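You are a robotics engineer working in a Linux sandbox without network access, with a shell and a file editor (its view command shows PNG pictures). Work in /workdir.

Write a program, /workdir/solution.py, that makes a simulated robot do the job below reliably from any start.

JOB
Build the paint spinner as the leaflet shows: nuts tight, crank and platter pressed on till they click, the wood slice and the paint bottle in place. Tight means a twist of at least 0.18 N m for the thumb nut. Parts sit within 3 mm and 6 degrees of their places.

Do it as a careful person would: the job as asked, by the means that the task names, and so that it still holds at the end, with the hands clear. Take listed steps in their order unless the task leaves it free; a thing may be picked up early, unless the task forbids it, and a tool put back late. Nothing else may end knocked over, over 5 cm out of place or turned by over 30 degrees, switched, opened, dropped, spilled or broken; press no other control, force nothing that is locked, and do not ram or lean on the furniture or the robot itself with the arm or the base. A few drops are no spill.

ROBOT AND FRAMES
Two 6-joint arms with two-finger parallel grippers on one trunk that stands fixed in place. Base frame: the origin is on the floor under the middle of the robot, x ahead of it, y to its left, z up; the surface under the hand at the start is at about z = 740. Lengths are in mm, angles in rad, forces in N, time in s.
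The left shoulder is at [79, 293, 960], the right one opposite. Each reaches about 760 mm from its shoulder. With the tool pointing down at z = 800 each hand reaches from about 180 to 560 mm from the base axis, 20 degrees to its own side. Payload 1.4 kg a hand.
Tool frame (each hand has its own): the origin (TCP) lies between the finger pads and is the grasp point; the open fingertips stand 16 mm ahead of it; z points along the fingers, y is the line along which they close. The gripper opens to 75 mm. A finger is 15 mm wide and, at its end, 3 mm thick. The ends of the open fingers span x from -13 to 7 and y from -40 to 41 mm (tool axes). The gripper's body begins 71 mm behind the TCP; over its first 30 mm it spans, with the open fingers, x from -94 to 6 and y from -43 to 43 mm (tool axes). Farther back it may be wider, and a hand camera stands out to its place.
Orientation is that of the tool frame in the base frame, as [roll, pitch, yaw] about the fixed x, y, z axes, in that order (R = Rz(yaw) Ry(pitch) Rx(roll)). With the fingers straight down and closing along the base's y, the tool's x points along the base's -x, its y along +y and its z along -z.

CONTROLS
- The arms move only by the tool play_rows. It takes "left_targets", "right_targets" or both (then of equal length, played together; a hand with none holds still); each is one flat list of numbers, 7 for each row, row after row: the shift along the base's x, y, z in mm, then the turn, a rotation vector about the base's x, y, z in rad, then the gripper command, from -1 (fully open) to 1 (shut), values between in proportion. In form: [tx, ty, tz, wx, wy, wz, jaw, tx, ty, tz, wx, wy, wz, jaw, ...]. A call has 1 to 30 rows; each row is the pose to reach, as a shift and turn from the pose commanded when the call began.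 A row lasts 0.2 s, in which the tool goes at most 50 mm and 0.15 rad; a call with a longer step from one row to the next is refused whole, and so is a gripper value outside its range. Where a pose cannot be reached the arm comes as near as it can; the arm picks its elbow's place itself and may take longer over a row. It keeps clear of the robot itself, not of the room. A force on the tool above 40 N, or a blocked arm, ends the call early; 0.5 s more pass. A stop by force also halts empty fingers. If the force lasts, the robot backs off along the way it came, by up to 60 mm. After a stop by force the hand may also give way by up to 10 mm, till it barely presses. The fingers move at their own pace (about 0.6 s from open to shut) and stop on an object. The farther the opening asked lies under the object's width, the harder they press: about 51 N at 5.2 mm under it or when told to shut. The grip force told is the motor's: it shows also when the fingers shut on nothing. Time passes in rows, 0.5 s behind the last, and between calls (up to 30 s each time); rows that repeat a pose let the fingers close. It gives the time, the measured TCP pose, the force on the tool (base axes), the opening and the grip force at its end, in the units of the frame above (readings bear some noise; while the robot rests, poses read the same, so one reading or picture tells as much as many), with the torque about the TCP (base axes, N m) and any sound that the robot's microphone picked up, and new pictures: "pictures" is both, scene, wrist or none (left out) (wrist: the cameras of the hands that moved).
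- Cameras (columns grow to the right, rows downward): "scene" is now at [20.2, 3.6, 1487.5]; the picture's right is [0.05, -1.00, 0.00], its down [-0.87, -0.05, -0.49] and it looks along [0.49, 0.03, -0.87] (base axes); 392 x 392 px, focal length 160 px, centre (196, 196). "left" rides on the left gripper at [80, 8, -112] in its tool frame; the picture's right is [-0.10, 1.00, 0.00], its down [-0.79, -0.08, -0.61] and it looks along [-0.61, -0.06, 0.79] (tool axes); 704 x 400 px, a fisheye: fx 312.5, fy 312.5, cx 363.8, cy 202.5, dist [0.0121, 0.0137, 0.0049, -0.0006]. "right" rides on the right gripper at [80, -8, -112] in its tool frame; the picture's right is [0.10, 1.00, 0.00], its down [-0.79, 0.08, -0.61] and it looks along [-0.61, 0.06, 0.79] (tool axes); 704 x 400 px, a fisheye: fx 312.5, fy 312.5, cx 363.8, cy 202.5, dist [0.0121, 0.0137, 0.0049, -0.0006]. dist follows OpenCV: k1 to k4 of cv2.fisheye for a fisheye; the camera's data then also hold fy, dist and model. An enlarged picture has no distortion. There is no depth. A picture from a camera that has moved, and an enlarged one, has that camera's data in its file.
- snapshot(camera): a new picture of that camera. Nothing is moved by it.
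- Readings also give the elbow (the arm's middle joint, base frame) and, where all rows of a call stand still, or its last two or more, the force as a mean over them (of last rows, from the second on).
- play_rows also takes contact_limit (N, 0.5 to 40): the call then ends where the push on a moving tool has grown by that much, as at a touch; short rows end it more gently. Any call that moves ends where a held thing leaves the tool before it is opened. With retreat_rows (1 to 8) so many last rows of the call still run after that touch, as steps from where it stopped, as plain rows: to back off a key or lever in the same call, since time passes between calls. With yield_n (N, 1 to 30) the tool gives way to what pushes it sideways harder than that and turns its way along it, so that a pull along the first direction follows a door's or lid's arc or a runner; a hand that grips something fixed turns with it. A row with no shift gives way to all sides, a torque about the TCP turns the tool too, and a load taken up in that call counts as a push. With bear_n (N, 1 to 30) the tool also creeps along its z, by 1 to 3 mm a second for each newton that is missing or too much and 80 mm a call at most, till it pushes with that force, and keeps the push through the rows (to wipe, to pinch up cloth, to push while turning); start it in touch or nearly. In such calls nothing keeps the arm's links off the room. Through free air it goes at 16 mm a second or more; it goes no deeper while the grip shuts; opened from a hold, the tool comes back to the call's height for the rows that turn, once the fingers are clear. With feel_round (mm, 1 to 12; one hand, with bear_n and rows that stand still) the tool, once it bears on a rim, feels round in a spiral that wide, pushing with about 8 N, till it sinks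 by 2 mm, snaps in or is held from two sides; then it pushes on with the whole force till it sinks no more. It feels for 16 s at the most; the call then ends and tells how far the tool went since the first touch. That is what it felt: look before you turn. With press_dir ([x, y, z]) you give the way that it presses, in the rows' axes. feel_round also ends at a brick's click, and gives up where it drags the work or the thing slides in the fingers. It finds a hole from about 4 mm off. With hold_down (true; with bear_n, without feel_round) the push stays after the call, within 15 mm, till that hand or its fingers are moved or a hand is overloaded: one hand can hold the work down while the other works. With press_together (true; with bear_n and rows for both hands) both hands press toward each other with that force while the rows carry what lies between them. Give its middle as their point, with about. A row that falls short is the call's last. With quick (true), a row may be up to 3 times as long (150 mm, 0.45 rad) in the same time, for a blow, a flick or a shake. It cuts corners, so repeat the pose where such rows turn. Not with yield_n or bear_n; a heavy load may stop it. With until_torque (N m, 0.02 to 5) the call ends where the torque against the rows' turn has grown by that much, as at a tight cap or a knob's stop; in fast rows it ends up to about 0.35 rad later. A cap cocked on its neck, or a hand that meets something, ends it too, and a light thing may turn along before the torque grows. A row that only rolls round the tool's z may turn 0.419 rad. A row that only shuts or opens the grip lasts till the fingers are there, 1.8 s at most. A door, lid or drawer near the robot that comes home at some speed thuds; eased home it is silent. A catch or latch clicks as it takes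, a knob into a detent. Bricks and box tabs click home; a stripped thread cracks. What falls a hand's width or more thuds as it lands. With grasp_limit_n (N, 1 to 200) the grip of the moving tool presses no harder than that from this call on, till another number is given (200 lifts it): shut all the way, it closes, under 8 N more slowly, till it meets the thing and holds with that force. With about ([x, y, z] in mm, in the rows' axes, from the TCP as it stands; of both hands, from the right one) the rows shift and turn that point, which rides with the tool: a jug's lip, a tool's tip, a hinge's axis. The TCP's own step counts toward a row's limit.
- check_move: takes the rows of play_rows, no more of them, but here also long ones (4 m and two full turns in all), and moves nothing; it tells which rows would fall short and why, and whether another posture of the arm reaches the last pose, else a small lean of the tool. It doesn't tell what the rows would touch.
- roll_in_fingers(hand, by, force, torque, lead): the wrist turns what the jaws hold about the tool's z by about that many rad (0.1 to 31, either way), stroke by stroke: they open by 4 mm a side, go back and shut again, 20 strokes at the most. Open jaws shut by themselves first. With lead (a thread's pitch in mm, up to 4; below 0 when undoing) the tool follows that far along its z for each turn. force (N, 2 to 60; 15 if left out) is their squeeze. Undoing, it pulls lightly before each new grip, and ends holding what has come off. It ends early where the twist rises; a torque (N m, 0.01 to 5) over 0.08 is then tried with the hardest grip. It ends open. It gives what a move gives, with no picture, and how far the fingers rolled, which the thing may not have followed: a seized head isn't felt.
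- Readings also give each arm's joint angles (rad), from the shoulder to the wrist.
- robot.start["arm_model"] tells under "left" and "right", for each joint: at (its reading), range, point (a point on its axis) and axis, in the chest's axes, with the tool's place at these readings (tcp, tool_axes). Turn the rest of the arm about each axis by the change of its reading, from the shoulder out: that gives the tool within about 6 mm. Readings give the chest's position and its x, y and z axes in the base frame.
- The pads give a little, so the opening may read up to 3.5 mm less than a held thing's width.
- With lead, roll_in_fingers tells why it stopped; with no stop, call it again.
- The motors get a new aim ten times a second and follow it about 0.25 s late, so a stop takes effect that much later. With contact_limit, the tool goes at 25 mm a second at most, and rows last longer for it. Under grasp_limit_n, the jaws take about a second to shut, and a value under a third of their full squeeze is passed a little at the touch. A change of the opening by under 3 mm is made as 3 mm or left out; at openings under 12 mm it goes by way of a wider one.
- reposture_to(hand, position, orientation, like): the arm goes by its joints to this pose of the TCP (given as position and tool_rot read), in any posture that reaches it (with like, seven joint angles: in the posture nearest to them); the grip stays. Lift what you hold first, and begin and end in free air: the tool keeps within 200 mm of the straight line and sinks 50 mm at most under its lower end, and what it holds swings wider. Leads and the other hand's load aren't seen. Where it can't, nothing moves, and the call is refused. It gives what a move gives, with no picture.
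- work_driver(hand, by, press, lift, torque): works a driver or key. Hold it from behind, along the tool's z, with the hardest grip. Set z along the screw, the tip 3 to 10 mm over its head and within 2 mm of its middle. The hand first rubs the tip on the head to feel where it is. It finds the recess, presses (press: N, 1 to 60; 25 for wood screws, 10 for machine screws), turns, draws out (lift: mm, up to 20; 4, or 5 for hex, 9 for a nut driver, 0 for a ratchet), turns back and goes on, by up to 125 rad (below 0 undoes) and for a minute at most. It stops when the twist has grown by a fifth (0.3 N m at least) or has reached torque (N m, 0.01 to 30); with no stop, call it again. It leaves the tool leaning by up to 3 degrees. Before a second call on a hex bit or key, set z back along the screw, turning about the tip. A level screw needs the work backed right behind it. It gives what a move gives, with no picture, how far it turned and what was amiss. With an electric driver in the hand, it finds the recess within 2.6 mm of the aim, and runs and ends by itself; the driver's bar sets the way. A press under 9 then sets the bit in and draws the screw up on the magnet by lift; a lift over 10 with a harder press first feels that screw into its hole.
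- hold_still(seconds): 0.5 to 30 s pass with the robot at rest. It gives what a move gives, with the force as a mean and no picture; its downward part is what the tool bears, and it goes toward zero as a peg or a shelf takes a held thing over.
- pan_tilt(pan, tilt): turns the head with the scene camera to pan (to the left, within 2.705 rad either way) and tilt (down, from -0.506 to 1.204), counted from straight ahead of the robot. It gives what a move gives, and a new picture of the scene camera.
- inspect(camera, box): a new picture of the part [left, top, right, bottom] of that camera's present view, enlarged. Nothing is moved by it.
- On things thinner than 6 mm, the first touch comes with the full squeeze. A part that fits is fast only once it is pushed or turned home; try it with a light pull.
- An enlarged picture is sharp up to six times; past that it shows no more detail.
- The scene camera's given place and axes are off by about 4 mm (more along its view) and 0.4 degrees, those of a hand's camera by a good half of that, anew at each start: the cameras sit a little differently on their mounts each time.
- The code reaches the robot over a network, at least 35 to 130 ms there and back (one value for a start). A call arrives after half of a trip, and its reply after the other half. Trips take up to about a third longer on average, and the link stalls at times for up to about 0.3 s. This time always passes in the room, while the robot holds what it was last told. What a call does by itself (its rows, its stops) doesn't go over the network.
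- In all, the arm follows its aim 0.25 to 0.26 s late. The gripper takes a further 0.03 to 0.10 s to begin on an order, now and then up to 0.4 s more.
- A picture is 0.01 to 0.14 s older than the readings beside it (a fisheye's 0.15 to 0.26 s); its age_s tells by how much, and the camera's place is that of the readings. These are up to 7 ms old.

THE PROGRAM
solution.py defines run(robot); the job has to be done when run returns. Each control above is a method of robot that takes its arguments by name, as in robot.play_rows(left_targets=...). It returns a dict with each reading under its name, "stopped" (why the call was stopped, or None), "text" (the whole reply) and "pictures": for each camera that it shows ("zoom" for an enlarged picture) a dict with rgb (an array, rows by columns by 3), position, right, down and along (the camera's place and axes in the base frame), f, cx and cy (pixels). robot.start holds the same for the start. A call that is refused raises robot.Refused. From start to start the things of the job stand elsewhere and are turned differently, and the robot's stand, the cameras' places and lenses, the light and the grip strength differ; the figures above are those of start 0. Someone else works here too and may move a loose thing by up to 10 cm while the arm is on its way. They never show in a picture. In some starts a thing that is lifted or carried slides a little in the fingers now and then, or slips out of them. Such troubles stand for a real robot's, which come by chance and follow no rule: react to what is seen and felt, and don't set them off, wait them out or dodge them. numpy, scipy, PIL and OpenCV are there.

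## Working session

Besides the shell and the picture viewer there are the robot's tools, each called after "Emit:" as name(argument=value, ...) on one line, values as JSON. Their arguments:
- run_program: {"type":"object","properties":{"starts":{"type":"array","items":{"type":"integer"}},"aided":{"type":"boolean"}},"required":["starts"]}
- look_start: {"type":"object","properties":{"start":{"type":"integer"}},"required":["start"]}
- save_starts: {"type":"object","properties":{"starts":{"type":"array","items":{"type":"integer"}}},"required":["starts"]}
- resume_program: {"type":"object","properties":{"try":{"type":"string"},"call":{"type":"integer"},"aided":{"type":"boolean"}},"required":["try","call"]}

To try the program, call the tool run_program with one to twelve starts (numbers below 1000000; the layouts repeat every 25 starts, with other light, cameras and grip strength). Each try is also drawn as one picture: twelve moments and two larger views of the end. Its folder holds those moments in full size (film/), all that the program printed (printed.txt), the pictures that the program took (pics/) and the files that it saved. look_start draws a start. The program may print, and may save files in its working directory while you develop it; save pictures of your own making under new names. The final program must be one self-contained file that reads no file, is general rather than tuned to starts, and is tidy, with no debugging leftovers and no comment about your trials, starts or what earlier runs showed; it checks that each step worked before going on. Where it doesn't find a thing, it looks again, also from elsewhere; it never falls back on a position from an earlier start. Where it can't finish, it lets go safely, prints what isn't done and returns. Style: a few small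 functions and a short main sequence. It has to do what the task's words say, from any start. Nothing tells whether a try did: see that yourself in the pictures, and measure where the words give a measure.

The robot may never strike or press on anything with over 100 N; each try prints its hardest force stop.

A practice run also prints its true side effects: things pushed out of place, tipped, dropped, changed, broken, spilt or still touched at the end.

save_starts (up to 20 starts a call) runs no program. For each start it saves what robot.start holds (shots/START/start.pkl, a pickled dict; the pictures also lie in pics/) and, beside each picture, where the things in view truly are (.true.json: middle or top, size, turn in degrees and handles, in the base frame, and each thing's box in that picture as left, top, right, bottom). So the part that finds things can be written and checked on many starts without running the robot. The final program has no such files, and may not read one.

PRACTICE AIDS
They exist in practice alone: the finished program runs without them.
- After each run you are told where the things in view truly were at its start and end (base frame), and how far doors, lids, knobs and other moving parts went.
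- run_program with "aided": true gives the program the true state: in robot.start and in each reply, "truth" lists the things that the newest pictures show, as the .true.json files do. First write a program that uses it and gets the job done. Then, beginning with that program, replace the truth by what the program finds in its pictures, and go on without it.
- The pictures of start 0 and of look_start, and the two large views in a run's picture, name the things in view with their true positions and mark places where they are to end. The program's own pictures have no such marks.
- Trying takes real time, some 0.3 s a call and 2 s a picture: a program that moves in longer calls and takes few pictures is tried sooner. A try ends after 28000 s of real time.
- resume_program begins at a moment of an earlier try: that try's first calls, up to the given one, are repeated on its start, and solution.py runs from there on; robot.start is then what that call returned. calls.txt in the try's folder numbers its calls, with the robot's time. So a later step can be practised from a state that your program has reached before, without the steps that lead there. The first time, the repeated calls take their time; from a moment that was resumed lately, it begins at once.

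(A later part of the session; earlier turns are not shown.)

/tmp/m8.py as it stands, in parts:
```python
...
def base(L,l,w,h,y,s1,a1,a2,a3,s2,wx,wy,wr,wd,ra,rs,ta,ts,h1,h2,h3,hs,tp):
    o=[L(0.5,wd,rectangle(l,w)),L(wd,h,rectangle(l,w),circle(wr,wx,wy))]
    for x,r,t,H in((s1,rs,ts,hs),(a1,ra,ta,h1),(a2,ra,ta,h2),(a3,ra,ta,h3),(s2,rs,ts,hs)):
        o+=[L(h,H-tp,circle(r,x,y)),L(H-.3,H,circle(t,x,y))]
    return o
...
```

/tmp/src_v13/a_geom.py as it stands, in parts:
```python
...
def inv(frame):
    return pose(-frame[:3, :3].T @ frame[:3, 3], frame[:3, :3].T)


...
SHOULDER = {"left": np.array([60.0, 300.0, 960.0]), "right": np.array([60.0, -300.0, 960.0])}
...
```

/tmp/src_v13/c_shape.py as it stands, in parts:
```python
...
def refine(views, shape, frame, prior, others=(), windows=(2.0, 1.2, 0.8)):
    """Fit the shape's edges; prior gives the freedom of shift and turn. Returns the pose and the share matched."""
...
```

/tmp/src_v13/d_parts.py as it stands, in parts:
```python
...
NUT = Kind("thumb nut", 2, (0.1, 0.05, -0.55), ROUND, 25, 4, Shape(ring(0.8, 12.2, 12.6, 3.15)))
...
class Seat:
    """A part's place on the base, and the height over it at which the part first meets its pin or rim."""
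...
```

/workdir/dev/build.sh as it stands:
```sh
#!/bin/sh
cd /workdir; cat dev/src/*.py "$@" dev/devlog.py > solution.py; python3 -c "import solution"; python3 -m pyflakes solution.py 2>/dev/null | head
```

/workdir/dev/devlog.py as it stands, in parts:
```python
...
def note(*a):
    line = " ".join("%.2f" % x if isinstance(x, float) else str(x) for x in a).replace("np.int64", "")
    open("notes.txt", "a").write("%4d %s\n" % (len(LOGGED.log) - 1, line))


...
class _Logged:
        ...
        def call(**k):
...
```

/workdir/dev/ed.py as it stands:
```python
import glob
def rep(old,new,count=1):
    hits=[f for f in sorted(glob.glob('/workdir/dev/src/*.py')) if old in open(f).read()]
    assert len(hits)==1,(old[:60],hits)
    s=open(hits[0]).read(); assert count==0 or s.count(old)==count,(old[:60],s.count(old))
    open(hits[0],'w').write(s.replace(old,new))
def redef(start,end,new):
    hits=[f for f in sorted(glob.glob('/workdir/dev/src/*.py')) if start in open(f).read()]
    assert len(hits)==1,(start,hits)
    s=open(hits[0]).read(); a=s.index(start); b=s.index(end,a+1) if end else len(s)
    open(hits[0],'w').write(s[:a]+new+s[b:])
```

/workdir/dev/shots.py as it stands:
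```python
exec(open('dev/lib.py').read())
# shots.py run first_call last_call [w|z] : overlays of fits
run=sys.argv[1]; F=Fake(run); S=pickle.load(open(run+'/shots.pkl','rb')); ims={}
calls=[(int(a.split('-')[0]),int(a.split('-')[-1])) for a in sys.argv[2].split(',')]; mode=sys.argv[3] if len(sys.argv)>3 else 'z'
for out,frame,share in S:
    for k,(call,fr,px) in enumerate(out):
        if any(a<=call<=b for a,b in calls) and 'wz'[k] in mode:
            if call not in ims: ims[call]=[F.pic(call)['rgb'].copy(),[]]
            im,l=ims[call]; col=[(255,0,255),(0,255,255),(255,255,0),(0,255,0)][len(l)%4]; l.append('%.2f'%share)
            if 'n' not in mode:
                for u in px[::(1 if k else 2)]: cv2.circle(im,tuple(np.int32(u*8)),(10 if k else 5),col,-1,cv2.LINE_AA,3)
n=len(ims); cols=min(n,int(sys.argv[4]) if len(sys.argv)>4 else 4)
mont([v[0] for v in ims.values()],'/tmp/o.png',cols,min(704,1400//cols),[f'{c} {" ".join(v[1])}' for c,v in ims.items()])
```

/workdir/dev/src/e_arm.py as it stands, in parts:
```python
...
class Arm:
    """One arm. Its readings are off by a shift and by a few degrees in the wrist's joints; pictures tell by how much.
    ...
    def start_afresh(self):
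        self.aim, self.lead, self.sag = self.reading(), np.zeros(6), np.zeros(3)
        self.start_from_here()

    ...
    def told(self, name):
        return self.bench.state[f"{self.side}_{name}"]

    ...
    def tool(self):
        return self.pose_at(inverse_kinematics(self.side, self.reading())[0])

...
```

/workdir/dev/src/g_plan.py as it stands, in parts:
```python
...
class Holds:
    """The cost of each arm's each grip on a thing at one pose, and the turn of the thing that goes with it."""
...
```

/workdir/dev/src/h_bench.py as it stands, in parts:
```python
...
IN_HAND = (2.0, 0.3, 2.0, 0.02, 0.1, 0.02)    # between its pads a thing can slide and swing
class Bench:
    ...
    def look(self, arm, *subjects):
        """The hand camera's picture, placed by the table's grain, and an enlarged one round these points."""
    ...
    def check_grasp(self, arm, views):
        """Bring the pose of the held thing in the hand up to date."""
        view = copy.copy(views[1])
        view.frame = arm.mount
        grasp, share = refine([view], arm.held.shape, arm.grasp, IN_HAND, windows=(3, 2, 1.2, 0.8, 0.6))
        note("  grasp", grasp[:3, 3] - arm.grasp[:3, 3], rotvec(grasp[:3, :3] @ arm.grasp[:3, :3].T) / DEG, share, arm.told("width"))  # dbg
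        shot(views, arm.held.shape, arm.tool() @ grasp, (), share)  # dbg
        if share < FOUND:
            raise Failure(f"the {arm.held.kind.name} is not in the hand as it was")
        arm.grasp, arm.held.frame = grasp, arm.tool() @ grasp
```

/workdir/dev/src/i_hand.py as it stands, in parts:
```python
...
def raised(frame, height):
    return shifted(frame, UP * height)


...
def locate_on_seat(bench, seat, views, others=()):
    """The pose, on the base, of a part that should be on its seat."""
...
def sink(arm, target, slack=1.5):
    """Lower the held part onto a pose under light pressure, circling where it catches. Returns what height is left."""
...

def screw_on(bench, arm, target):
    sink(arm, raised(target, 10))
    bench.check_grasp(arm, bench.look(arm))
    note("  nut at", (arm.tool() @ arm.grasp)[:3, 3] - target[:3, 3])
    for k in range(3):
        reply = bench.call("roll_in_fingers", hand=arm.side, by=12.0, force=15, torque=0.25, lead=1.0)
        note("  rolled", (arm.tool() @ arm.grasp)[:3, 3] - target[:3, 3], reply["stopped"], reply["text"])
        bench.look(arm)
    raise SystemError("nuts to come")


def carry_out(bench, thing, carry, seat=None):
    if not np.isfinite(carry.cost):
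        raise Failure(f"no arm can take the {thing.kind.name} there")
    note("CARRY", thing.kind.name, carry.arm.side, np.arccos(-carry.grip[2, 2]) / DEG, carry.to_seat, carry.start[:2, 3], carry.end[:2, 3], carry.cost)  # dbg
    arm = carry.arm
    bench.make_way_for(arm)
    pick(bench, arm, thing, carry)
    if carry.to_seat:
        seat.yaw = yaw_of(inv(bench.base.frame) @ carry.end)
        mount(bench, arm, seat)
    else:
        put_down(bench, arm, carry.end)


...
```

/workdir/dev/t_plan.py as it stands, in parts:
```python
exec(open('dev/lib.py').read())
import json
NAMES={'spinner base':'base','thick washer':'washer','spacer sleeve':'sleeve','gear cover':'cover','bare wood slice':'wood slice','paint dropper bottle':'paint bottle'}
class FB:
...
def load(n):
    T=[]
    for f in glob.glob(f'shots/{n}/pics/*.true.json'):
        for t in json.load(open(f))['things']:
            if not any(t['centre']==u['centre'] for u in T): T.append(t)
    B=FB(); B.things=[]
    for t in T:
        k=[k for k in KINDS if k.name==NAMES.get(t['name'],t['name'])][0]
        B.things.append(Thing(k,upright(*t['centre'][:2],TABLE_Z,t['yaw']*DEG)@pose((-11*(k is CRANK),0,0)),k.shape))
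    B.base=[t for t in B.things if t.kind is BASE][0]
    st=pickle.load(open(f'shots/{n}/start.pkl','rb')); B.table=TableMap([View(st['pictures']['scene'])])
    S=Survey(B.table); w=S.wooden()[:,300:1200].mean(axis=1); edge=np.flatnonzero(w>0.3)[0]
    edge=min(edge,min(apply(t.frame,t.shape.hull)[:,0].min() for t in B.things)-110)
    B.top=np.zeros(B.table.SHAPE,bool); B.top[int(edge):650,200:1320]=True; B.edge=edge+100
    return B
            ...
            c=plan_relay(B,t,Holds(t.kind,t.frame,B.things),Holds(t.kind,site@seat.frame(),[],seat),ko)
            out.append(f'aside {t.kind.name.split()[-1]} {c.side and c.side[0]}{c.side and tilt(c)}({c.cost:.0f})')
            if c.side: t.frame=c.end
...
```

```bash
cd /workdir; grep -n "grasp\|picked\|CARRY\|hover" runs/013_start1/notes.txt | head -40 | cut -c1-150
```

```text
4:  13 CARRY washer left 0.00 True [272.6 235.9] [468.1  99.6] 1.63
15:  28  picked [-1.   0.  -1.2] [-0.1 -0.5 -0.7]
17:  32   grasp [ 1.4  0.1 -1.6] [0.3 5.9 0. ] 0.59 20.40
19:  32  hover [-10.7  -2.8  17.6] [-0.1  7.1  0.1]
24:  38   grasp [-1.2 -0.2  1.7] [ 0.5 -4.3  0.1] 0.70 20.40
26:  38  hover [ 2.5 -2.   8.5] [-0.3 -3.5 -0.5]
30:  43   grasp [-0.1  0.  -0. ] [-0.1 -0.7  0.1] 0.69 20.40
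32:  43  hover [-1.6  0.7  3.1] [0.1 0.  0.1]
38:  50   grasp [ 0.  -0.   0.1] [0.1 0.2 0.1] 0.70 20.40
40:  50  hover [-1.   1.   7.8] [ 0.   0.5 -0. ]
48:  58 CARRY washer left 0.00 True [270.6  42.3] [467.9  33.1] 2.04
59:  73  picked [-1.2  0.1 -1.2] [ 0.1 -0.2 -0.8]
61:  77   grasp [-0.1 -0.   0.5] [-0.   0.5 -0.1] 0.80 19.80
63:  77  hover [-4.5 -8.3 14.1] [-1.3  0.9 -0.2]
67:  82   grasp [-0.1  0.   0.1] [ 0.  -0.2 -0. ] 0.78 19.80
69:  82  hover [-2.4 -3.7  8.3] [-0.  -0.2  0.4]
72:  86   grasp [-0.  -0.   0.1] [-0.1  0.   0. ] 0.80 19.80
74:  86  hover [-1.1 -4.3  6.6] [-0.1  0.1  0.3]
77:  90   grasp [-0.  0. -0.] [ 0.  -0.1  0. ] 0.76 19.80
79:  90  hover [-1.  -5.4  5.2] [-0.2 -0.   0.1]
88:  99 CARRY washer left 0.00 True [574.2 227.7] [467.6  -9.4] 3.47
98: 114  picked [ 1.6  0.2 -1.2] [ 0.3 -0.1 -0. ]
100: 118   grasp [ 0.3  0.  -0.4] [ 0.3  0.4 -0. ] 0.84 20.70
102: 118  hover [-7.2  5.4 23.7] [-0.7  0.5 -0.4]
106: 123   grasp [-0.1 -0.   0.2] [-0.1  0.  -0. ] 0.87 20.70
108: 123  hover [-0.1  4.9 10. ] [ 0.   0.2 -0.3]
114: 130   grasp [ 0.   0.1 -0.2] [-0.3 -0.  -0.1] 0.85 20.70
116: 130  hover [2.  4.8 7.5] [ 0.5 -0.2  0.1]
120: 135   grasp [-0.  -0.1  0.2] [ 0.2  0.1 -0. ] 0.87 20.70
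122: 135  hover [0.4 2.  6.5] [-0.4  0.1 -0. ]
134: 147 CARRY large gear left 0.00 True [529.5 326.2] [468.   99.6] 1.57
145: 163  picked [-3.  -0.  -3.7] [-0.3 -0.1  0.2]
147: 167   grasp [-0.1 -0.1  0.2] [ 0.   0.2 -0. ] 0.76 17.10
149: 167  hover [ -2.4 -12.9  15.9] [-0.2  0.6 -0.2]
153: 172   grasp [ 0. -0. -0.] [ 0. -0. -0.] 0.78 17.10
155: 172  hover [-1.5  0.1  5.4] [0.  0.3 0.1]
162: 179 CARRY medium gear left 0.00 True [415.8 332.8] [468.   33.3] 1.96
173: 194  picked [ 0.   0.  -0.5] [-0.2  0.1  0.1]
175: 199   grasp [-0.  -0.   0.1] [0.1 0.2 0.2] 0.75 16.20
177: 199  hover [  8.4 -11.3  20.2] [-0.5  0.7 -8.6]
```

```bash
cd /workdir; sed -n 60,130p runs/013_start1/notes.txt | cut -c1-130; python3 dev/shots.py runs/013_start1 28,32,38,43,50,77,86,90 z 4
```

```text
  76   fix 76 ((270), 288) [-14.6  -5.9  -0.6] [-3.8  0.1  1.8]
  77   grasp [-0.1 -0.   0.5] [-0.   0.5 -0.1] 0.80 19.80
  77   see base [-0.3 -0.5 -0.2] 0.07 0.74
  77  hover [-4.5 -8.3 14.1] [-1.3  0.9 -0.2]
  78   settle [-4.2  2.7  0.8] [ 1.1 -1.2  1.2]
  79   settle [-0.2  1.  -1.4] [ 0.3 -0.6  1.4]
  81   fix 81 ((308), 327) [-13.4  -4.2  -0.4] [-3.9 -0.   2. ]
  82   grasp [-0.1  0.   0.1] [ 0.  -0.2 -0. ] 0.78 19.80
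  82   see base [ 0.  0. -0.] -0.04 0.74
  82  hover [-2.4 -3.7  8.3] [-0.  -0.2  0.4]
  83   settle [-0.1  0.3  0.4] [ 0.3 -0.6  1.4]
  85   fix 85 ((301), 319) [-12.9  -4.3  -0.4] [-3.9  0.   2.1]
  86   grasp [-0.  -0.   0.1] [-0.1  0.   0. ] 0.80 19.80
  86   see base [-0.  0. -0.] -0.01 0.74
  86  hover [-1.1 -4.3  6.6] [-0.1  0.1  0.3]
  87   settle [1.  0.  1.9] [ 0.3 -0.6  1.4]
  89   fix 89 ((310), 325) [-12.6  -4.4  -0.4] [-3.8  0.   2.2]
  90   grasp [-0.  0. -0.] [ 0.  -0.1  0. ] 0.76 19.80
  90   see base [-0.1 -0.  -0. ] -0.02 0.75
  90  hover [-1.  -5.4  5.2] [-0.2 -0.   0.1]
  91   settle [0.2 0.4 0. ] [ 0.3 -0.6  1.4]
  92   sink 26.50 [ 0.1 -0.5] [-0.6, 1.2, 0.8]
  93   sink 14.79 [ 0.7 -0.4] [-2.0, 1.3, 0.7]
  94   sink 1.08 [-0.2  0.4] [-0.7, 1.0, 0.1]
  98   fix 98 ((351), 370) [-12.6  -4.4  -0.4] [-3.9 -0.   2.1]
  99   see base [ 0.1  0.1 -0.1] 0.05 0.74
  99  SEATED [-0.3  0.   0.2] 0.39 1.30 0.87
  99 CHECKPOINT 2
  99 CARRY washer left 0.00 True [574.2 227.7] [467.6  -9.4] 3.47
 103   fix 103 ((245), 255) [-9.7  0.8  2.6] [-4.  -0.   1.9]
 104   see washer [-1.6  0.2  0.1] 2.13 0.97
 105   settle [0.5 1.9 2.8] [ 0.3 -0.6  1.4]
 108   fix 108 ((284), 296) [-9.3  2.   3. ] [-4.1  0.   2.1]
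 109   see washer [ 1.6 -0.1  0.1] -0.87 0.97
 110   settle [ 0.8  1.2 -1.3] [ 0.3 -0.6  1.4]
 111  width 20.70 60.20 [-1.6, 0.1, 1.8]
 113   fix 113 ((272), 285) [-8.9  2.5  3.4] [-4.  -0.1  2.2]
 114   see washer [-5.3 -1.5  0. ] 0.22 0.92
 114  picked [ 1.6  0.2 -1.2] [ 0.3 -0.1 -0. ]
 117   fix 117 ((308), 311) [-10.2  -3.4   1.4] [-3.9  0.4  2.1]
 118   grasp [ 0.3  0.  -0.4] [ 0.3  0.4 -0. ] 0.84 20.70
 118   see base [0.3 0.3 0.3] 0.03 0.75
 118  hover [-7.2  5.4 23.7] [-0.7  0.5 -0.4]
 119   settle [ 2.7 -1.3  3.1] [ 0.3 -0.6  1.4]
 120   settle [-0.4  1.1 -2.9] [ 0.8 -0.9  2. ]
 122   fix 122 ((293), 302) [-10.7  -4.6   1.5] [-4.   0.3  1.9]
 123   grasp [-0.1 -0.   0.2] [-0.1  0.  -0. ] 0.87 20.70
 123   see base [-0.   0.  -0.1] -0.02 0.76
 123  hover [-0.1  4.9 10. ] [ 0.   0.2 -0.3]
 124   settle [-0.6  0.7 -5.9] [ 0.8 -0.9  2. ]
 125   settle [-3.   1.5 -0.9] [ 0.7 -0.8  0.2]
 126   settle [ 2.8 -2.5  5.5] [ 0.1 -0.5  0.1]
 127   settle [ 1.   0.9 -0.7] [ 0.6 -1.   1.5]
 129   fix 129 ((294), 300) [-9.5 -3.4  1.2] [-4.   0.3  2. ]
 130   grasp [ 0.   0.1 -0.2] [-0.3 -0.  -0.1] 0.85 20.70
 130   see base [ 0.   0.1 -0. ] -0.00 0.76
 130  hover [2.  4.8 7.5] [ 0.5 -0.2  0.1]
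 131   settle [-1.7  2.1 -2.7] [ 0.9 -0.8  1.4]
 132   settle [-1.   0.6 -0.1] [ 0.5 -0.4  0.9]
 134   fix 134 ((290), 298) [-9.4 -3.9  1.6] [-3.9  0.3  2.1]
 135   grasp [-0.  -0.1  0.2] [ 0.2  0.1 -0. ] 0.87 20.70
 135   see base [ 0.  -0.1 -0. ] 0.01 0.78
 135  hover [0.4 2.  6.5] [-0.4  0.1 -0. ]
 136   settle [-2.7  1.7 -3.9] [ 0.5 -0.4  0.9]
 137   settle [-2.7  1.6 -3.9] [-0.  -0.1  0.1]
 138   settle [ 1.1 -0.7  2.7] [-0.6  0.2 -0.7]
 139   settle [ 2.1 -1.5  4.9] [-0.3  0.1 -0.2]
 140   sink 15.75 [-0.7 -0. ] [-0.4, 0.8, 0.1]
 141   sink 2.44 [-1.2  0.1] [-0.6, 0.9, 0.3]
 142   sink -0.36 [-1.3 -0.3] [-2.2, 2.7, 3.6]
 146   fix 146 ((360), 377) [-9.9 -3.5  1.1] [-3.9  0.4  2.1]
```

View /tmp/o.png

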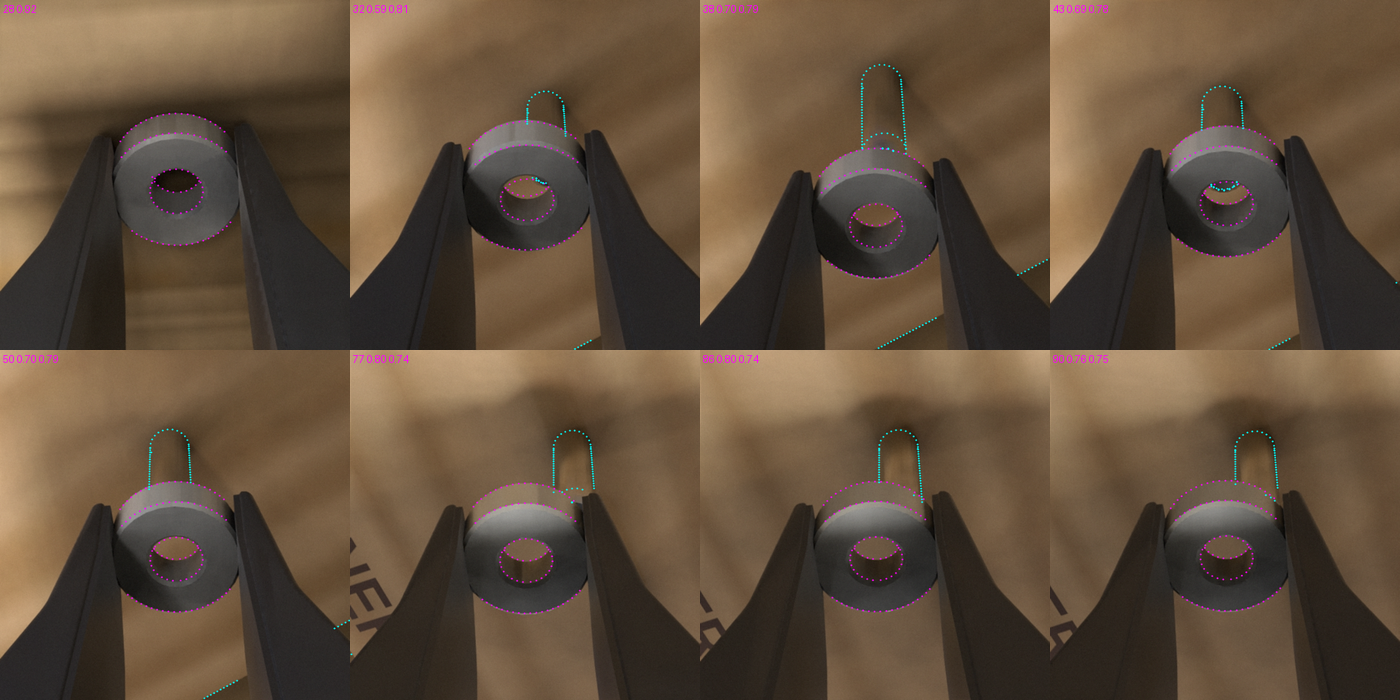

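```bash
cd /workdir; cat > /tmp/e.py <<'E'
exec(open('dev/ed.py').read())
rep('''        grasp, share = refine([view], arm.held.shape, arm.grasp, IN_HAND, windows=(3, 2, 1.2, 0.8, 0.6))
''','''        grasp, share = refine([view], arm.held.shape, arm.grasp, IN_HAND, windows=(0.8, 0.6, 0.6))
        slid = refine([view], arm.held.shape, arm.grasp, IN_HAND, windows=(3, 2, 1.2, 0.8, 0.6))
        if slid[1] > share + 0.05:
            grasp, share = slid
''')
redef('def screw_on','def carry_out','''def screw_on(bench, arm, target):
    sink(arm, raised(target, 10))
    bench.check_grasp(arm, bench.look(arm))
    note("  nut at", (arm.tool() @ arm.grasp)[:3, 3] - target[:3, 3])
    for k in range(5):
        reply = bench.call("roll_in_fingers", hand=arm.side, by=25.0, force=15, torque=0.25, lead=1.0)
        note("  rolled", (arm.tool() @ arm.grasp)[:3, 3] - target[:3, 3], reply["stopped"], arm.told("width"), reply["time_s"], [k for k in reply if k[:4] not in ("left", "righ")])
        frame, share = locate_on_seat(bench, Seat(NUT, *(inv(bench.base.frame) @ arm.held.frame)[:3, 3], 0), bench.look(arm))
        note("  nut seen", frame[:3, 3], share)
        if reply["stopped"] or frame[2, 3] < 48.5:
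            break
    arm.start_afresh()
    return True


''')
E
python3 /tmp/e.py; dev/build.sh
python3 - <<'E'
s=open('/workdir/dev/t_plan.py').read()
s=s.replace("    B.base=[t","    B.arms=[]\n    for sd in SHOULDER:\n        a=Arm.__new__(Arm); a.side=sd; a.slip=np.array([SLIP,0,0.]); a.twist=np.r_[0,0,0,SLIP/240,0,0]; B.arms.append(a)\n    B.base=[t")
s=s.replace("import json\n","import json,os\nSLIP=float(os.environ.get('SLIP',0))\n").replace("Holds(","Holds(B.arms,").replace("c.side and c.side[0]","c.arm and c.arm.side[0]").replace("c.side[0]","c.arm.side[0]").replace("c.side","c.arm")
open('/workdir/dev/t_plan.py','w').write(s)
E
SLIP=-15 python3 dev/t_plan.py 5 1 13 20 0
```

```text
5 edge 192: aside cover l0(8) base [-80. -20.] 0 l20(2) was:l0 was:l0 was:l0 gea:l0 gea:l0 gea:l0 sle:l0 sle:? cov:l0 nut:l0 nut:r0 cra:r0>l0 gua:r10 pla:l10 sli:r10 bot:r30 [8s]
1 edge 230: aside cover r10(12) base [-30. -20.] 0 l10(2) was:l0 was:l0 was:l20 gea:l0 gea:l0 gea:r10 sle:l0 sle:l39>r0 cov:r20 nut:r0>l0 nut:r0 cra:r30 gua:r10 pla:? sli:r0 bot:r30 [10s]
13 edge 228: base [-20. -20.] 0 l10(1) was:l0 was:l0 was:l0 gea:l0 gea:l39>l0 gea:l10 sle:l0 sle:l12 cov:l0 nut:r0>l0 nut:r30>r0 cra:r0>l0 gua:r10 pla:? sli:r0 bot:r30 [6s]
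20 edge 233: aside cover l0(8) base [-40.  40.] -20 l10(1) was:l0 was:l0 was:l0 gea:l12 gea:l0 gea:l30 sle:l0 sle:l0 cov:l0 nut:r0>l0 nut:r10>l0 cra:r0>l0 gua:r30 pla:? sli:r30 bot:r30 [6s]
0 edge 226: base [-60.   0.] 20 l20(2) was:r0 was:l30 was:l39>l0 gea:l0 gea:l0 gea:l0 sle:r0 sle:l0 cov:l0 nut:r0 nut:r0>l0 cra:r0>r10 gua:r20 pla:? sli:r30 bot:r0>l10 [6s]
```

Emit:
run_program(starts=[5,1,13,20])

```text
start 5: the program ran to its end; ended at 149 s after 89 calls; force stops 0; side effects: none; picture: runs/015_start5/film.png
truly, at the start (base frame, mm): spinner base middle [507.0, 73.0, 770.0], turned -93.0 degrees; thick washer middle [501.0, 282.0, 744.0], turned -131.0 degrees; large gear middle [380.0, 405.0, 759.0], turned -92.0 degrees; thick washer middle [455.0, 446.0, 744.0], turned 167.0 degrees; medium gear middle [313.0, 281.0, 750.0], turned -119.0 degrees; thick washer middle [299.0, 416.0, 744.0], turned 94.0 degrees; small gear middle [398.0, 295.0, 759.0], turned 37.0 degrees; spacer sleeve middle [211.0, 307.0, 751.0], turned -121.0 degrees; gear cover middle [383.0, 84.0, 746.0], turned -92.0 degrees; splash guard middle [468.0, -167.0, 757.0], turned -88.0 degrees; bare wood slice middle [332.0, -147.0, 748.0], turned -127.0 degrees; paint dropper bottle middle [508.0, -346.0, 779.0], turned -83.0 degrees; thumb nut middle [226.0, -117.0, 746.0], turned 172.0 degrees; thumb nut middle [250.0, -229.0, 746.0], turned -98.0 degrees; crank middle [233.0, -172.0, 759.0], turned -4.0 degrees; platter middle [292.0, -47.0, 750.0], turned -60.0 degrees
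truly, at the end (base frame, mm): spinner base middle [430.0, 59.0, 770.0], turned -93.0 degrees; thick washer middle [589.0, 283.0, 744.0], turned -134.0 degrees; large gear middle [380.0, 405.0, 759.0], turned -92.0 degrees; thick washer middle [455.0, 446.0, 744.0], turned 167.0 degrees; medium gear middle [313.0, 281.0, 750.0], turned -119.0 degrees; small gear middle [398.0, 295.0, 759.0], turned 37.0 degrees; spacer sleeve middle [211.0, 307.0, 751.0], turned -121.0 degrees; gear cover middle [402.0, 535.0, 746.0], turned 13.0 degrees; splash guard middle [468.0, -167.0, 757.0], turned -88.0 degrees; bare wood slice middle [332.0, -147.0, 748.0], turned -127.0 degrees; paint dropper bottle middle [508.0, -346.0, 779.0], turned -83.0 degrees; thumb nut middle [226.0, -117.0, 746.0], turned 172.0 degrees; thumb nut middle [250.0, -229.0, 746.0], turned -98.0 degrees; crank middle [233.0, -172.0, 759.0], turned -4.0 degrees; platter middle [292.0, -47.0, 750.0], turned -60.0 degrees; leaflet middle [746.0, 59.0, 873.0], turned -87.0 degrees
GED)
    ~~~~^^^^^^^^
  File "solution.py", line 1416, in run
    fit_part(bench, seat)
    ~~~~~~~~^^^^^^^^^^^^^
  File "solution.py", line 1402, in fit_part
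    carry_out(bench, thing, carry, seat)
    ~~~~~~~~~^^^^^^^^^^^^^^^^^^^^^^^^^^^
  File "solution.py", line 1373, in carry_out
    pick(bench, arm, thing, carry)
    ~~~~^^^^^^^^^^^^^^^^^^^^^^^^^^
  File "solution.py", line 1219, in pick
    bench.find_again(arm, thing, bench.look(arm, outline(thing)), 14)
    ~~~~~~~~~~~~~~~~^^^^^^^^^^^^^^^^^^^^^^^^^^^^^^^^^^^^^^^^^^^^^^^^^
  File "solution.py", line 1186, in find_again
    raise Failure(f"the {thing.kind.name} is not where it was")
<run_path>.Failure: the washer is not where it was

real time 214, cpu 69

start 1: the program ran to its end; ended at 154 s after 95 calls; force stops 0; side effects: none; picture: runs/015_start1/film.png
truly, at the start (base frame, mm): spinner base middle [470.0, 40.0, 770.0], turned -90.0 degrees; thick washer middle [581.0, 229.0, 744.0], turned 62.0 degrees; large gear middle [536.0, 327.0, 759.0], turned -133.0 degrees; thick washer middle [277.0, 42.0, 744.0], turned 75.0 degrees; medium gear middle [422.0, 333.0, 750.0], turned -171.0 degrees; thick washer middle [279.0, 236.0, 744.0], turned -171.0 degrees; small gear middle [267.0, 107.0, 759.0], turned -79.0 degrees; spacer sleeve middle [343.0, 278.0, 751.0], turned 26.0 degrees; spacer sleeve middle [626.0, 78.0, 751.0], turned 5.0 degrees; gear cover middle [363.0, 70.0, 746.0], turned 90.0 degrees; splash guard middle [535.0, -233.0, 757.0], turned -59.0 degrees; bare wood slice middle [326.0, -120.0, 748.0], turned 169.0 degrees; paint dropper bottle middle [412.0, -372.0, 779.0], turned 141.0 degrees; thumb nut middle [284.0, -251.0, 746.0], turned -150.0 degrees; thumb nut middle [497.0, -452.0, 746.0], turned 84.0 degrees; crank middle [278.0, -437.0, 759.0], turned 95.0 degrees
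truly, at the end (base frame, mm): spinner base middle [437.0, 40.0, 770.0], turned -90.0 degrees; thick washer middle [277.0, 42.0, 744.0], turned 75.0 degrees; medium gear middle [422.0, 333.0, 750.0], turned -171.0 degrees; thick washer middle [297.0, 176.0, 744.0], turned -170.0 degrees; small gear middle [267.0, 107.0, 759.0], turned -79.0 degrees; gear cover middle [282.0, 418.0, 746.0], turned 90.0 degrees; splash guard middle [535.0, -233.0, 757.0], turned -59.0 degrees; bare wood slice middle [326.0, -120.0, 748.0], turned 169.0 degrees; paint dropper bottle middle [412.0, -372.0, 779.0], turned 141.0 degrees; thumb nut middle [284.0, -251.0, 746.0], turned -150.0 degrees; thumb nut middle [497.0, -452.0, 746.0], turned 84.0 degrees; crank middle [278.0, -437.0, 759.0], turned 95.0 degrees; platter middle [635.0, -13.0, 750.0], turned -32.0 degrees
GED)
    ~~~~^^^^^^^^
  File "solution.py", line 1416, in run
    fit_part(bench, seat)
    ~~~~~~~~^^^^^^^^^^^^^
  File "solution.py", line 1402, in fit_part
    carry_out(bench, thing, carry, seat)
    ~~~~~~~~~^^^^^^^^^^^^^^^^^^^^^^^^^^^
  File "solution.py", line 1373, in carry_out
    pick(bench, arm, thing, carry)
    ~~~~^^^^^^^^^^^^^^^^^^^^^^^^^^
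  File "solution.py", line 1219, in pick
    bench.find_again(arm, thing, bench.look(arm, outline(thing)), 14)
    ~~~~~~~~~~~~~~~~^^^^^^^^^^^^^^^^^^^^^^^^^^^^^^^^^^^^^^^^^^^^^^^^^
  File "solution.py", line 1186, in find_again
    raise Failure(f"the {thing.kind.name} is not where it was")
<run_path>.Failure: the washer is not where it was

real time 219, cpu 70

start 13: the program ran to its end; ended at 746 s after 459 calls; force stops 0; side effects: spin nut0 is still touched; spin cover is still touched; picture: runs/015_start13/film.png
truly, at the start (base frame, mm): spinner base middle [455.0, 78.0, 770.0], turned -94.0 degrees; thick washer middle [302.0, 358.0, 744.0], turned 40.0 degrees; large gear middle [526.0, 306.0, 759.0], turned 108.0 degrees; thick washer middle [274.0, 461.0, 744.0], turned -73.0 degrees; medium gear middle [641.0, 397.0, 750.0], turned -4.0 degrees; thick washer middle [319.0, 299.0, 744.0], turned 174.0 degrees; small gear middle [462.0, 410.0, 759.0], turned 92.0 degrees; spacer sleeve middle [360.0, 366.0, 751.0], turned 15.0 degrees; spacer sleeve middle [482.0, 500.0, 751.0], turned -12.0 degrees; gear cover middle [301.0, 121.0, 746.0], turned -108.0 degrees; splash guard middle [492.0, -172.0, 757.0], turned -100.0 degrees; bare wood slice middle [288.0, -174.0, 748.0], turned -144.0 degrees; paint dropper bottle middle [496.0, -286.0, 779.0], turned -112.0 degrees; thumb nut middle [609.0, -141.0, 746.0], turned 59.0 degrees; thumb nut middle [352.0, -149.0, 746.0], turned 90.0 degrees; crank middle [330.0, -320.0, 759.0], turned -39.0 degrees
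truly, at the end (base frame, mm): spinner base middle [271.0, 600.0, 851.0], turned 48.0 degrees; large gear middle [242.0, 576.0, 901.0], turned -133.0 degrees; medium gear middle [273.0, 610.0, 851.0], turned 78.0 degrees; spacer sleeve middle [203.0, 534.0, 928.0], turned -126.0 degrees; gear cover middle [276.0, 614.0, 870.0], turned 48.0 degrees; splash guard middle [492.0, -172.0, 757.0], turned -100.0 degrees; bare wood slice middle [288.0, -174.0, 748.0], turned -144.0 degrees; paint dropper bottle middle [496.0, -286.0, 779.0], turned -112.0 degrees; thumb nut middle [437.0, -67.0, 824.0], turned 68.0 degrees; thumb nut middle [216.0, 548.0, 952.0], turned -121.0 degrees; crank middle [330.0, -320.0, 759.0], turned -39.0 degrees; platter middle [603.0, 181.0, 750.0], turned -45.0 degrees; leaflet middle [795.0, 111.0, 873.0], turned -94.0 degrees
 "solution.py", line 1416, in run
    fit_part(bench, seat)
    ~~~~~~~~^^^^^^^^^^^^^
  File "solution.py", line 1402, in fit_part
    carry_out(bench, thing, carry, seat)
    ~~~~~~~~~^^^^^^^^^^^^^^^^^^^^^^^^^^^
  File "solution.py", line 1376, in carry_out
    mount(bench, arm, seat)
    ~~~~~^^^^^^^^^^^^^^^^^^
  File "solution.py", line 1330, in mount
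    target = hover(bench, arm, seat)
  File "solution.py", line 1285, in hover
    bench.find_again(arm, bench.base, views, reach)
    ~~~~~~~~~~~~~~~~^^^^^^^^^^^^^^^^^^^^^^^^^^^^^^^
  File "solution.py", line 1186, in find_again
    raise Failure(f"the {thing.kind.name} is not where it was")
<run_path>.Failure: the base is not where it was

real time 1402, cpu 221

start 20: the program ran to its end; ended at 1004 s after 607 calls; force stops 1, the hardest at 40 N; side effects: spin crank is still touched; picture: runs/015_start20/film.png
truly, at the start (base frame, mm): spinner base middle [483.0, 150.0, 770.0], turned -80.0 degrees; thick washer middle [451.0, 435.0, 744.0], turned -100.0 degrees; large gear middle [576.0, 407.0, 759.0], turned 97.0 degrees; thick washer middle [312.0, 235.0, 744.0], turned -127.0 degrees; medium gear middle [357.0, 375.0, 750.0], turned -177.0 degrees; thick washer middle [375.0, 527.0, 744.0], turned -86.0 degrees; small gear middle [618.0, 125.0, 759.0], turned 69.0 degrees; spacer sleeve middle [361.0, 294.0, 751.0], turned -2.0 degrees; spacer sleeve middle [498.0, 373.0, 751.0], turned 96.0 degrees; gear cover middle [352.0, 63.0, 746.0], turned -90.0 degrees; splash guard middle [522.0, -103.0, 757.0], turned -65.0 degrees; bare wood slice middle [392.0, -353.0, 748.0], turned -73.0 degrees; paint dropper bottle middle [481.0, -277.0, 779.0], turned 76.0 degrees; thumb nut middle [430.0, -273.0, 746.0], turned -95.0 degrees; thumb nut middle [537.0, -311.0, 746.0], turned -168.0 degrees; crank middle [383.0, -188.0, 759.0], turned 75.0 degrees
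truly, at the end (base frame, mm): spinner base middle [450.0, 173.0, 770.0], turned -102.0 degrees; large gear middle [467.0, 231.0, 785.0], turned -50.0 degrees; medium gear middle [453.0, 166.0, 776.0], turned 142.0 degrees; small gear middle [445.0, 125.0, 785.0], turned 29.0 degrees; gear cover middle [455.0, 172.0, 786.0], turned -102.0 degrees; splash guard middle [522.0, -103.0, 757.0], turned -65.0 degrees; bare wood slice middle [392.0, -353.0, 748.0], turned -73.0 degrees; paint dropper bottle middle [481.0, -277.0, 779.0], turned 76.0 degrees; thumb nut middle [480.0, 292.0, 800.0], turned -81.0 degrees; thumb nut middle [428.0, 70.0, 794.0], turned 149.0 degrees; crank middle [464.0, 220.0, 814.0], turned -105.0 degrees; platter middle [295.0, -202.0, 750.0], turned -124.0 degrees; leaflet middle [778.0, 118.0, 873.0], turned -92.0 degrees
~~~~^^^^^^^^^^^^^^^^^^^^^^^^^^^
  File "solution.py", line 1376, in carry_out
    mount(bench, arm, seat)
    ~~~~~^^^^^^^^^^^^^^^^^^
  File "solution.py", line 1336, in mount
    done = press_home(arm, target)
  File "solution.py", line 1321, in press_home
    reply = arm.move(raised(target, -depth) @ inv(arm.grasp), step=6)
  File "solution.py", line 746, in move
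    return self.play(aims, **options)
           ~~~~~~~~~^^^^^^^^^^^^^^^^^
  File "solution.py", line 734, in play
    raise Failure(reply["stopped"])
<run_path>.Failure: stopped in row 3 (left hand): the force on the tool passed its limit at 40 N (the readings are from after the stop); the commanded pose is now the measured one

real time 1773, cpu 285
```

```bash
cd /workdir; grep -v "settle\|fix " runs/015_start20/notes.txt | sed -n '/CHECKPOINT 8/,$p' | grep -v "^  \+[A-Za-z~^]" | cut -c1-330
```

```text
 355 CHECKPOINT 8 resume call 355
 355 CARRY cover left 0.00 True [298.7  28.8] [455.1 164.9] 1.94
 359   see cover [-0.1 -0.3  0.3] 0.02 0.77
 364   see cover [-0.1  0.1  0. ] -0.01 0.75
 366  width 41.30 54.40 [0.1, 0.8, 2.3]
 369   see cover [-0.1 -0.  -0. ] 0.00 0.74
 369  picked [-0.7 -0.1 -0.8] [ 0.  -0.1 -0.3]
 373   grasp [-0.   0.   0.1] [-0.5 -0.  -0. ] 0.73 41.30
 373   see base [-0.7 -0.4  0. ] -0.05 0.70
 373  hover [ 0.2  2.1 22.6] [ 0.7 -0.6  0.1]
 377   grasp [ 0.  -0.   0.2] [ 0.2 -0.  -0. ] 0.76 41.30
 377   see base [ 0.1 -0.   0.1] -0.04 0.69
 377  hover [-0.6 -0.1  5.8] [-0.3 -0.3 -0.1]
 378   sink 15.84 [0.  0.5] [-2.0, -0.5, -0.3]
 379   sink 2.64 [0.4 0.5] [-0.9, -1.0, 1.0]
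 380   sink -1.27 [0.9 0.5] [-0.2, -0.2, 5.1]
 385   see base [ 0.   0.3 -0.1] 0.03 0.73
 385  SEATED [-0.7  0.7 -0. ] 1.50 -0.06 0.66
 386 CHECKPOINT 9 resume call 386
 386 CARRY thumb nut right 0.00 False [ 429.1 -278.1] [340. -60.] 7.02
 392   see thumb nut [0.1 0.2 0.1] -1.64 0.63
 397   see thumb nut [-0.   0.1 -0. ] 0.65 0.66
 399  width 24.60 55.10 [0.2, -0.1, 1.2]
 402   see thumb nut [-0.1  0.2  0.1] -2.60 0.66
 402  picked [-0.5 -0.  -1.4] [-0.1 -0.   2.6]
 406   grasp [ 0.5 -0.  -0.7] [0.2 0.2 0.2] 0.58 24.60
 413   see thumb nut [ 1.   0.7 -0.2] 1.43 0.51
 413 CARRY thumb nut left 0.00 True [339.1 -59.8] [476.1 285. ] 1.47
 419   see thumb nut [ 0.  -1.6 -0.1] 0.12 0.64
 424   see thumb nut [-0.1  0.1 -0.1] -0.40 0.62
 426  width 23.80 54.50 [1.0, -1.9, 1.9]
 429   see thumb nut [ 1.1  0.7 -0. ] 0.76 0.56
 429  picked [ 0.6  0.  -0.1] [-0.1 -0.1 -0.8]
 433   grasp [ 0.2 -0.2 -0.8] [-0.2 -4.6 -0. ] 0.59 23.00
 433   see base [0.5 0.3 0.3] 0.07 0.74
 433  hover [-0.1 -2.7 23.8] [-0.7 -4.8 -0. ]
 440   grasp [ 0.4 -0.2 -0.5] [0.7 0.4 0.1] 0.67 23.00
 440   see base [-0.2  0.1  0.3] 0.00 0.75
 440  hover [ 1.8 -1.3  6.6] [-0.9  0.1 -0.1]
 444   grasp [ 0.2 -0.1 -0.4] [ 0.3  0.  -0.1] 0.61 23.00
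 444   see base [-0.2  0.2  0.2] 0.00 0.74
 444  hover [-0.2  0.8  5.1] [-0.5  0.1  0.4]
 445   sink 1.79 [0.3 0.2] [0.9, -0.1, 5.5]
 446   sink 1.57 [0.3 0.1] [0.7, 0.1, 5.7]
 448   circled 2.64 [0.9 2.2] [6.3, 0.0, 2.4]
 451   grasp [ 0.  -0.1  0. ] [ 0.1  0.1 -0.1] 0.59 23.00
 451   nut at [-0.1  0.3 13.6]
 452   TEXT fingers rolled: 1.745 | strokes: 2 | stopped: the grip shut on nothing
 452   rolled [ 2.4  2.1 -2.9] the grip shut on nothing 35.90 714.10 ['stopped', 'text', 'time_s', 'chest position', 'chest axes', 'head pan, tilt', 'fingers rolled', 'strokes', 'pictures']
 455   nut seen [-122.4    4.8   62. ] 0.35
 460   see base [-1.9  3.2 -0.6] -1.99 0.73
 460  SEATED [-0.2  0.1 -0.2] 3.70 0.41 0.45
 461 CHECKPOINT 10 resume call 461
 461 CARRY thumb nut right 10.00 False [ 536.  -316.2] [340. -60.] 7.31
 466   see thumb nut [-0.2  0.3  0.2] 1.27 0.67
 471   see thumb nut [ 0.  -0.1  0.2] 1.84 0.66
 475  width 24.60 54.80 [-0.6, -0.2, -0.4]
 478   see thumb nut [-0.8  1.   0.2] -0.70 0.69
 478  picked [-1.2  0.1 -1.7] [ 0.1 -0.3  0.9]
 482   grasp [-0. -0. -0.] [ 0.  -0.4 -0.1] 0.63 24.60
 489   see thumb nut [-0.5 -0.8  0.1] -0.66 0.66
 489 CARRY thumb nut left 0.00 True [335.6 -60.8] [427.7  49.1] 1.48
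 495   see thumb nut [ 0.4 -0.2 -0.1] -1.70 0.63
 503   see thumb nut [ 0.1  0.  -0.1] -1.10 0.64
 506  width 23.00 54.50 [-0.5, 0.2, 2.4]
 509   see thumb nut [-2.  -0.4 -0. ] 1.62 0.59
 509  picked [ 1.8 -0.3 -2.6] [-1.2  0.9 -2.6]
 513   grasp [-5.  -0.7  5.9] [ 0.6 -2.   0.6] 0.68 23.00
 513   see base [0.2 0.4 0.3] 0.05 0.74
 513  hover [ 5.6 -3.8 12.8] [-2.6 -2.8 -1.3]
 517   grasp [-0.3 -0.1  0.5] [ 0.3 -0.1  0. ] 0.69 23.00
 517   see base [ 0.1 -0.  -0.1] -0.03 0.73
 517  hover [ 1.2 -0.9  3.2] [-1.8 -0.9 -0.6]
 521   grasp [ 0. -0. -0.] [ 0.1 -0.   0. ] 0.68 23.00
 521   see base [-0. -0.  0.] 0.00 0.74
 521  hover [ 0.6 -0.1  4.5] [-1.5 -0.7 -0.6]
 525   grasp [-0.1 -0.   0.1] [ 0.1 -0.1 -0.1] 0.68 23.00
 525   see base [0. 0. 0.] -0.00 0.73
 525  hover [ 0.8 -1.   4.5] [-1.6 -0.8 -0.6]
 527   sink -4.46 [-0.7 -1.2] [1.4, -1.5, 4.6]
 530   grasp [ 0.  0. -0.] [-0.  -0.1 -0.1] 0.67 23.00
 530   nut at [-0.8 -1.2  6.5]
 531   TEXT fingers rolled: 1.745 | strokes: 2 | stopped: the grip shut on nothing
 531   rolled [-0.5 -6.4 -6. ] the grip shut on nothing 5.50 883.50 ['stopped', 'text', 'time_s', 'chest position', 'chest axes', 'head pan, tilt', 'fingers rolled', 'strokes', 'pictures']
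 534   nut seen [123.3   4.4  55.1] 0.24
 539   see base [ 0.7 -1.2 -0.2] 0.16 0.71
 539  SEATED [ 0.2 -0.  -1.1] 0.59 0.48 0.37
 540 CHECKPOINT 11 resume call 540
 540 CARRY crank right 0.00 False [ 378.4 -203. ] [320. -90.] 7.64
 547   see crank [ 0.1 -0.  -0.3] -0.31 0.59
 553   see crank [-0.   0.  -0.5] -0.15 0.62
 556  width 35.10 55.00 [-1.2, 0.2, 0.8]
 559   see crank [ 1.6  0.2 -0.4] 0.65 0.63
 559  picked [0.4 0.1 0.5] [-0.1  0.2 -0.9]
 563   grasp [-0.1  0.1  0.5] [-0.1  0.4 -0.2] 0.62 35.10
 570   see crank [-0.  -1.3 -0.3] 0.08 0.59
 570 CARRY crank left 0.00 True [317.9 -91.7] [466.2 226.5] 1.97
 577   see crank [ 0.7  0.2 -0.1] 0.18 0.64
 582   see crank [-0.2 -0.  -0.3] -0.17 0.62
 584  width 35.10 55.10 [0.6, -1.6, 2.9]
 587   see crank [-1.9  0.8 -0.2] -1.48 0.63
 587  picked [ 0.6  0.  -2.2] [ 0.1 -0.2  1.3]
 592   grasp [-0.9 -0.2  0.7] [ 0.7 -1.1  1.7] 0.61 34.70
 592   see base [-0.2  1.  -0.3] 0.12 0.62
 592  hover [ 5.2  0.2 22.8] [ 0.7  0.4 -2.5]
 597   grasp [ 0.  -0.   0.1] [-0.  0.  0.] 0.64 34.70
 597   see base [ 0.2 -0.  -0.1] 0.19 0.63
 597  hover [-0.1 -0.5  4.4] [-0.6 -0.2 -0.1]
 598   sink 9.20 [ 0.4 -0.4] [0.4, 0.6, 6.6]
 599   sink 8.38 [ 0.8 -0.8] [0.2, 1.3, 10.4]
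 601   circled 9.24 [ 1.3 -0.4] [1.7, 0.6, 5.6]
 602   press [ 1.5 -0.7  7.6] [-1.2, 1.1, 14.0] 1], [-0.0003, -0.0001, 1.0]]
head pan, tilt: [-0.002, 0.998]
 603   press [ 1.8 -0.9  6.7] [-1.2, 2.2, 18.0] 1], [-0.0004, -0.0001, 1.0]]
head pan, tilt: [-0.002, 0.998]
 604   press [ 1.5 -1.9  4.5] [-3.9, 2.5, 21.6] 1], [-0.0004, -0.0001, 1.0]]
head pan, tilt: [-0.002, 0.998]
 605   press [ 1.5 -2.9  3.3] [-5.1, 3.9, 27.1] 1], [-0.0005, -0.0001, 1.0]]
head pan, tilt: [-0.002, 0.998]
 606   press [ 0.4 -3.3 -1.2] [-6.6, 5.1, 30.7] 1], [-0.0006, -0.0001, 1.0]]
head pan, tilt: [-0.002, 0.998]
 607   TEXT heard: snap | stops so far: 1, the hardest at 40 N | stopped in row 3 (left hand): the force on the tool passed its limit at 40 N (the readings are from after the stop); the commanded pose is now the measured one
 607 Traceback (most recent call last):
    _run(LOGGED)
<run_path>.Failure: stopped in row 3 (left hand): the force on the tool passed its limit at 40 N (the readings are from after the stop); the commanded pose is now the measured one
```

```bash
cd /workdir; grep -v "settle\|fix \|see \|grasp" runs/015_start13/notes.txt | sed -n '/CHECKPOINT 9/,$p' | grep -v "^  \+[A-Za-z~^]" | cut -c1-330; grep "CHECKPOINT\|start error" runs/015_start13/notes.txt runs/015_start20/notes.txt | cut -c1-100 | grep -v "POINT [0-7] "
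```

```text
 370 CHECKPOINT 9 resume call 370
 370 CARRY thumb nut left 0.00 True [ 346.7 -153.3] [448.4 176.4] 2.76
 381  width 24.30 59.00 [-0.8, 3.2, 1.5]
 384  picked [ 0.4 -0.  -2.5] [-0.5 -0.1 -1.1]
 389  hover [-0.  -3.  23.4] [-1.2 -0.4 -0. ]
 394  hover [-1.4  0.4  7. ] [-0.   1.2  0.3]
 395   sink -3.57 [-0.2 -0.4] [3.2, -0.8, 3.3]
 398   nut at [-0.8  0.8  7.8]
 399   TEXT fingers rolled: 3.211 | strokes: 5 | stopped: the twist at the wrist rose to the torque asked for
 399   rolled [  0.2   3.5 -13.5] the twist at the wrist rose to the torque asked for 74.90 665.80 ['stopped', 'text', 'time_s', 'chest position', 'chest axes', 'head pan, tilt', 'fingers rolled', 'strokes', 'pictures']
 402   nut seen [-122.3    5.    55.5] 0.47
 407  SEATED [ 0.2  0.1 -0.5] 1.45 -0.89 0.38
 408 CHECKPOINT 10 resume call 408
 408 CARRY thumb nut right 30.00 False [ 602.5 -143.9] [ 480. -420.] 8.25
 424  width 24.70 58.70 [3.4, 0.3, 0.3]
 427  picked [-1.6 -0.  -2. ] [-1.3  0.4 -2.3]
 439 CARRY thumb nut right 0.00 True [ 474.2 -419.9] [431.2 -69.8] 1.48
 452  width 24.70 59.10 [2.2, 0.0, 0.3]
 455  picked [ 0.8  0.1 -2.3] [0.2 0.2 0.2]
 459 Traceback (most recent call last):
    _run(LOGGED)
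<run_path>.Failure: the base is not where it was

runs/015_start13/notes.txt:  13 start error left [-0.  -5.6 -0.3] [ 1.8  0.3 -2.2]
runs/015_start13/notes.txt:  13 start error right [-5.4 -6.9  0.3] [ 0.1  0.9 -1.7]
runs/015_start13/notes.txt: 330 CHECKPOINT 8 resume call 330
runs/015_start13/notes.txt: 370 CHECKPOINT 9 resume call 370
runs/015_start13/notes.txt: 408 CHECKPOINT 10 resume call 408
runs/015_start20/notes.txt:  13 start error left [ 3.5 -4.1 -0.1] [1.4 0.7 1.6]
runs/015_start20/notes.txt:  13 start error right [-5.  -7.7  2.3] [-1.1  1.1 -0.5]
runs/015_start20/notes.txt: 355 CHECKPOINT 8 resume call 355
runs/015_start20/notes.txt: 386 CHECKPOINT 9 resume call 386
runs/015_start20/notes.txt: 461 CHECKPOINT 10 resume call 461
runs/015_start20/notes.txt: 540 CHECKPOINT 11 resume call 540
```

```bash
cd /workdir; python3 dev/shots.py runs/015_start20 429,444,451,455,460,509,513,525,530,534,587,597 z 4
```

```text
(no output)
```

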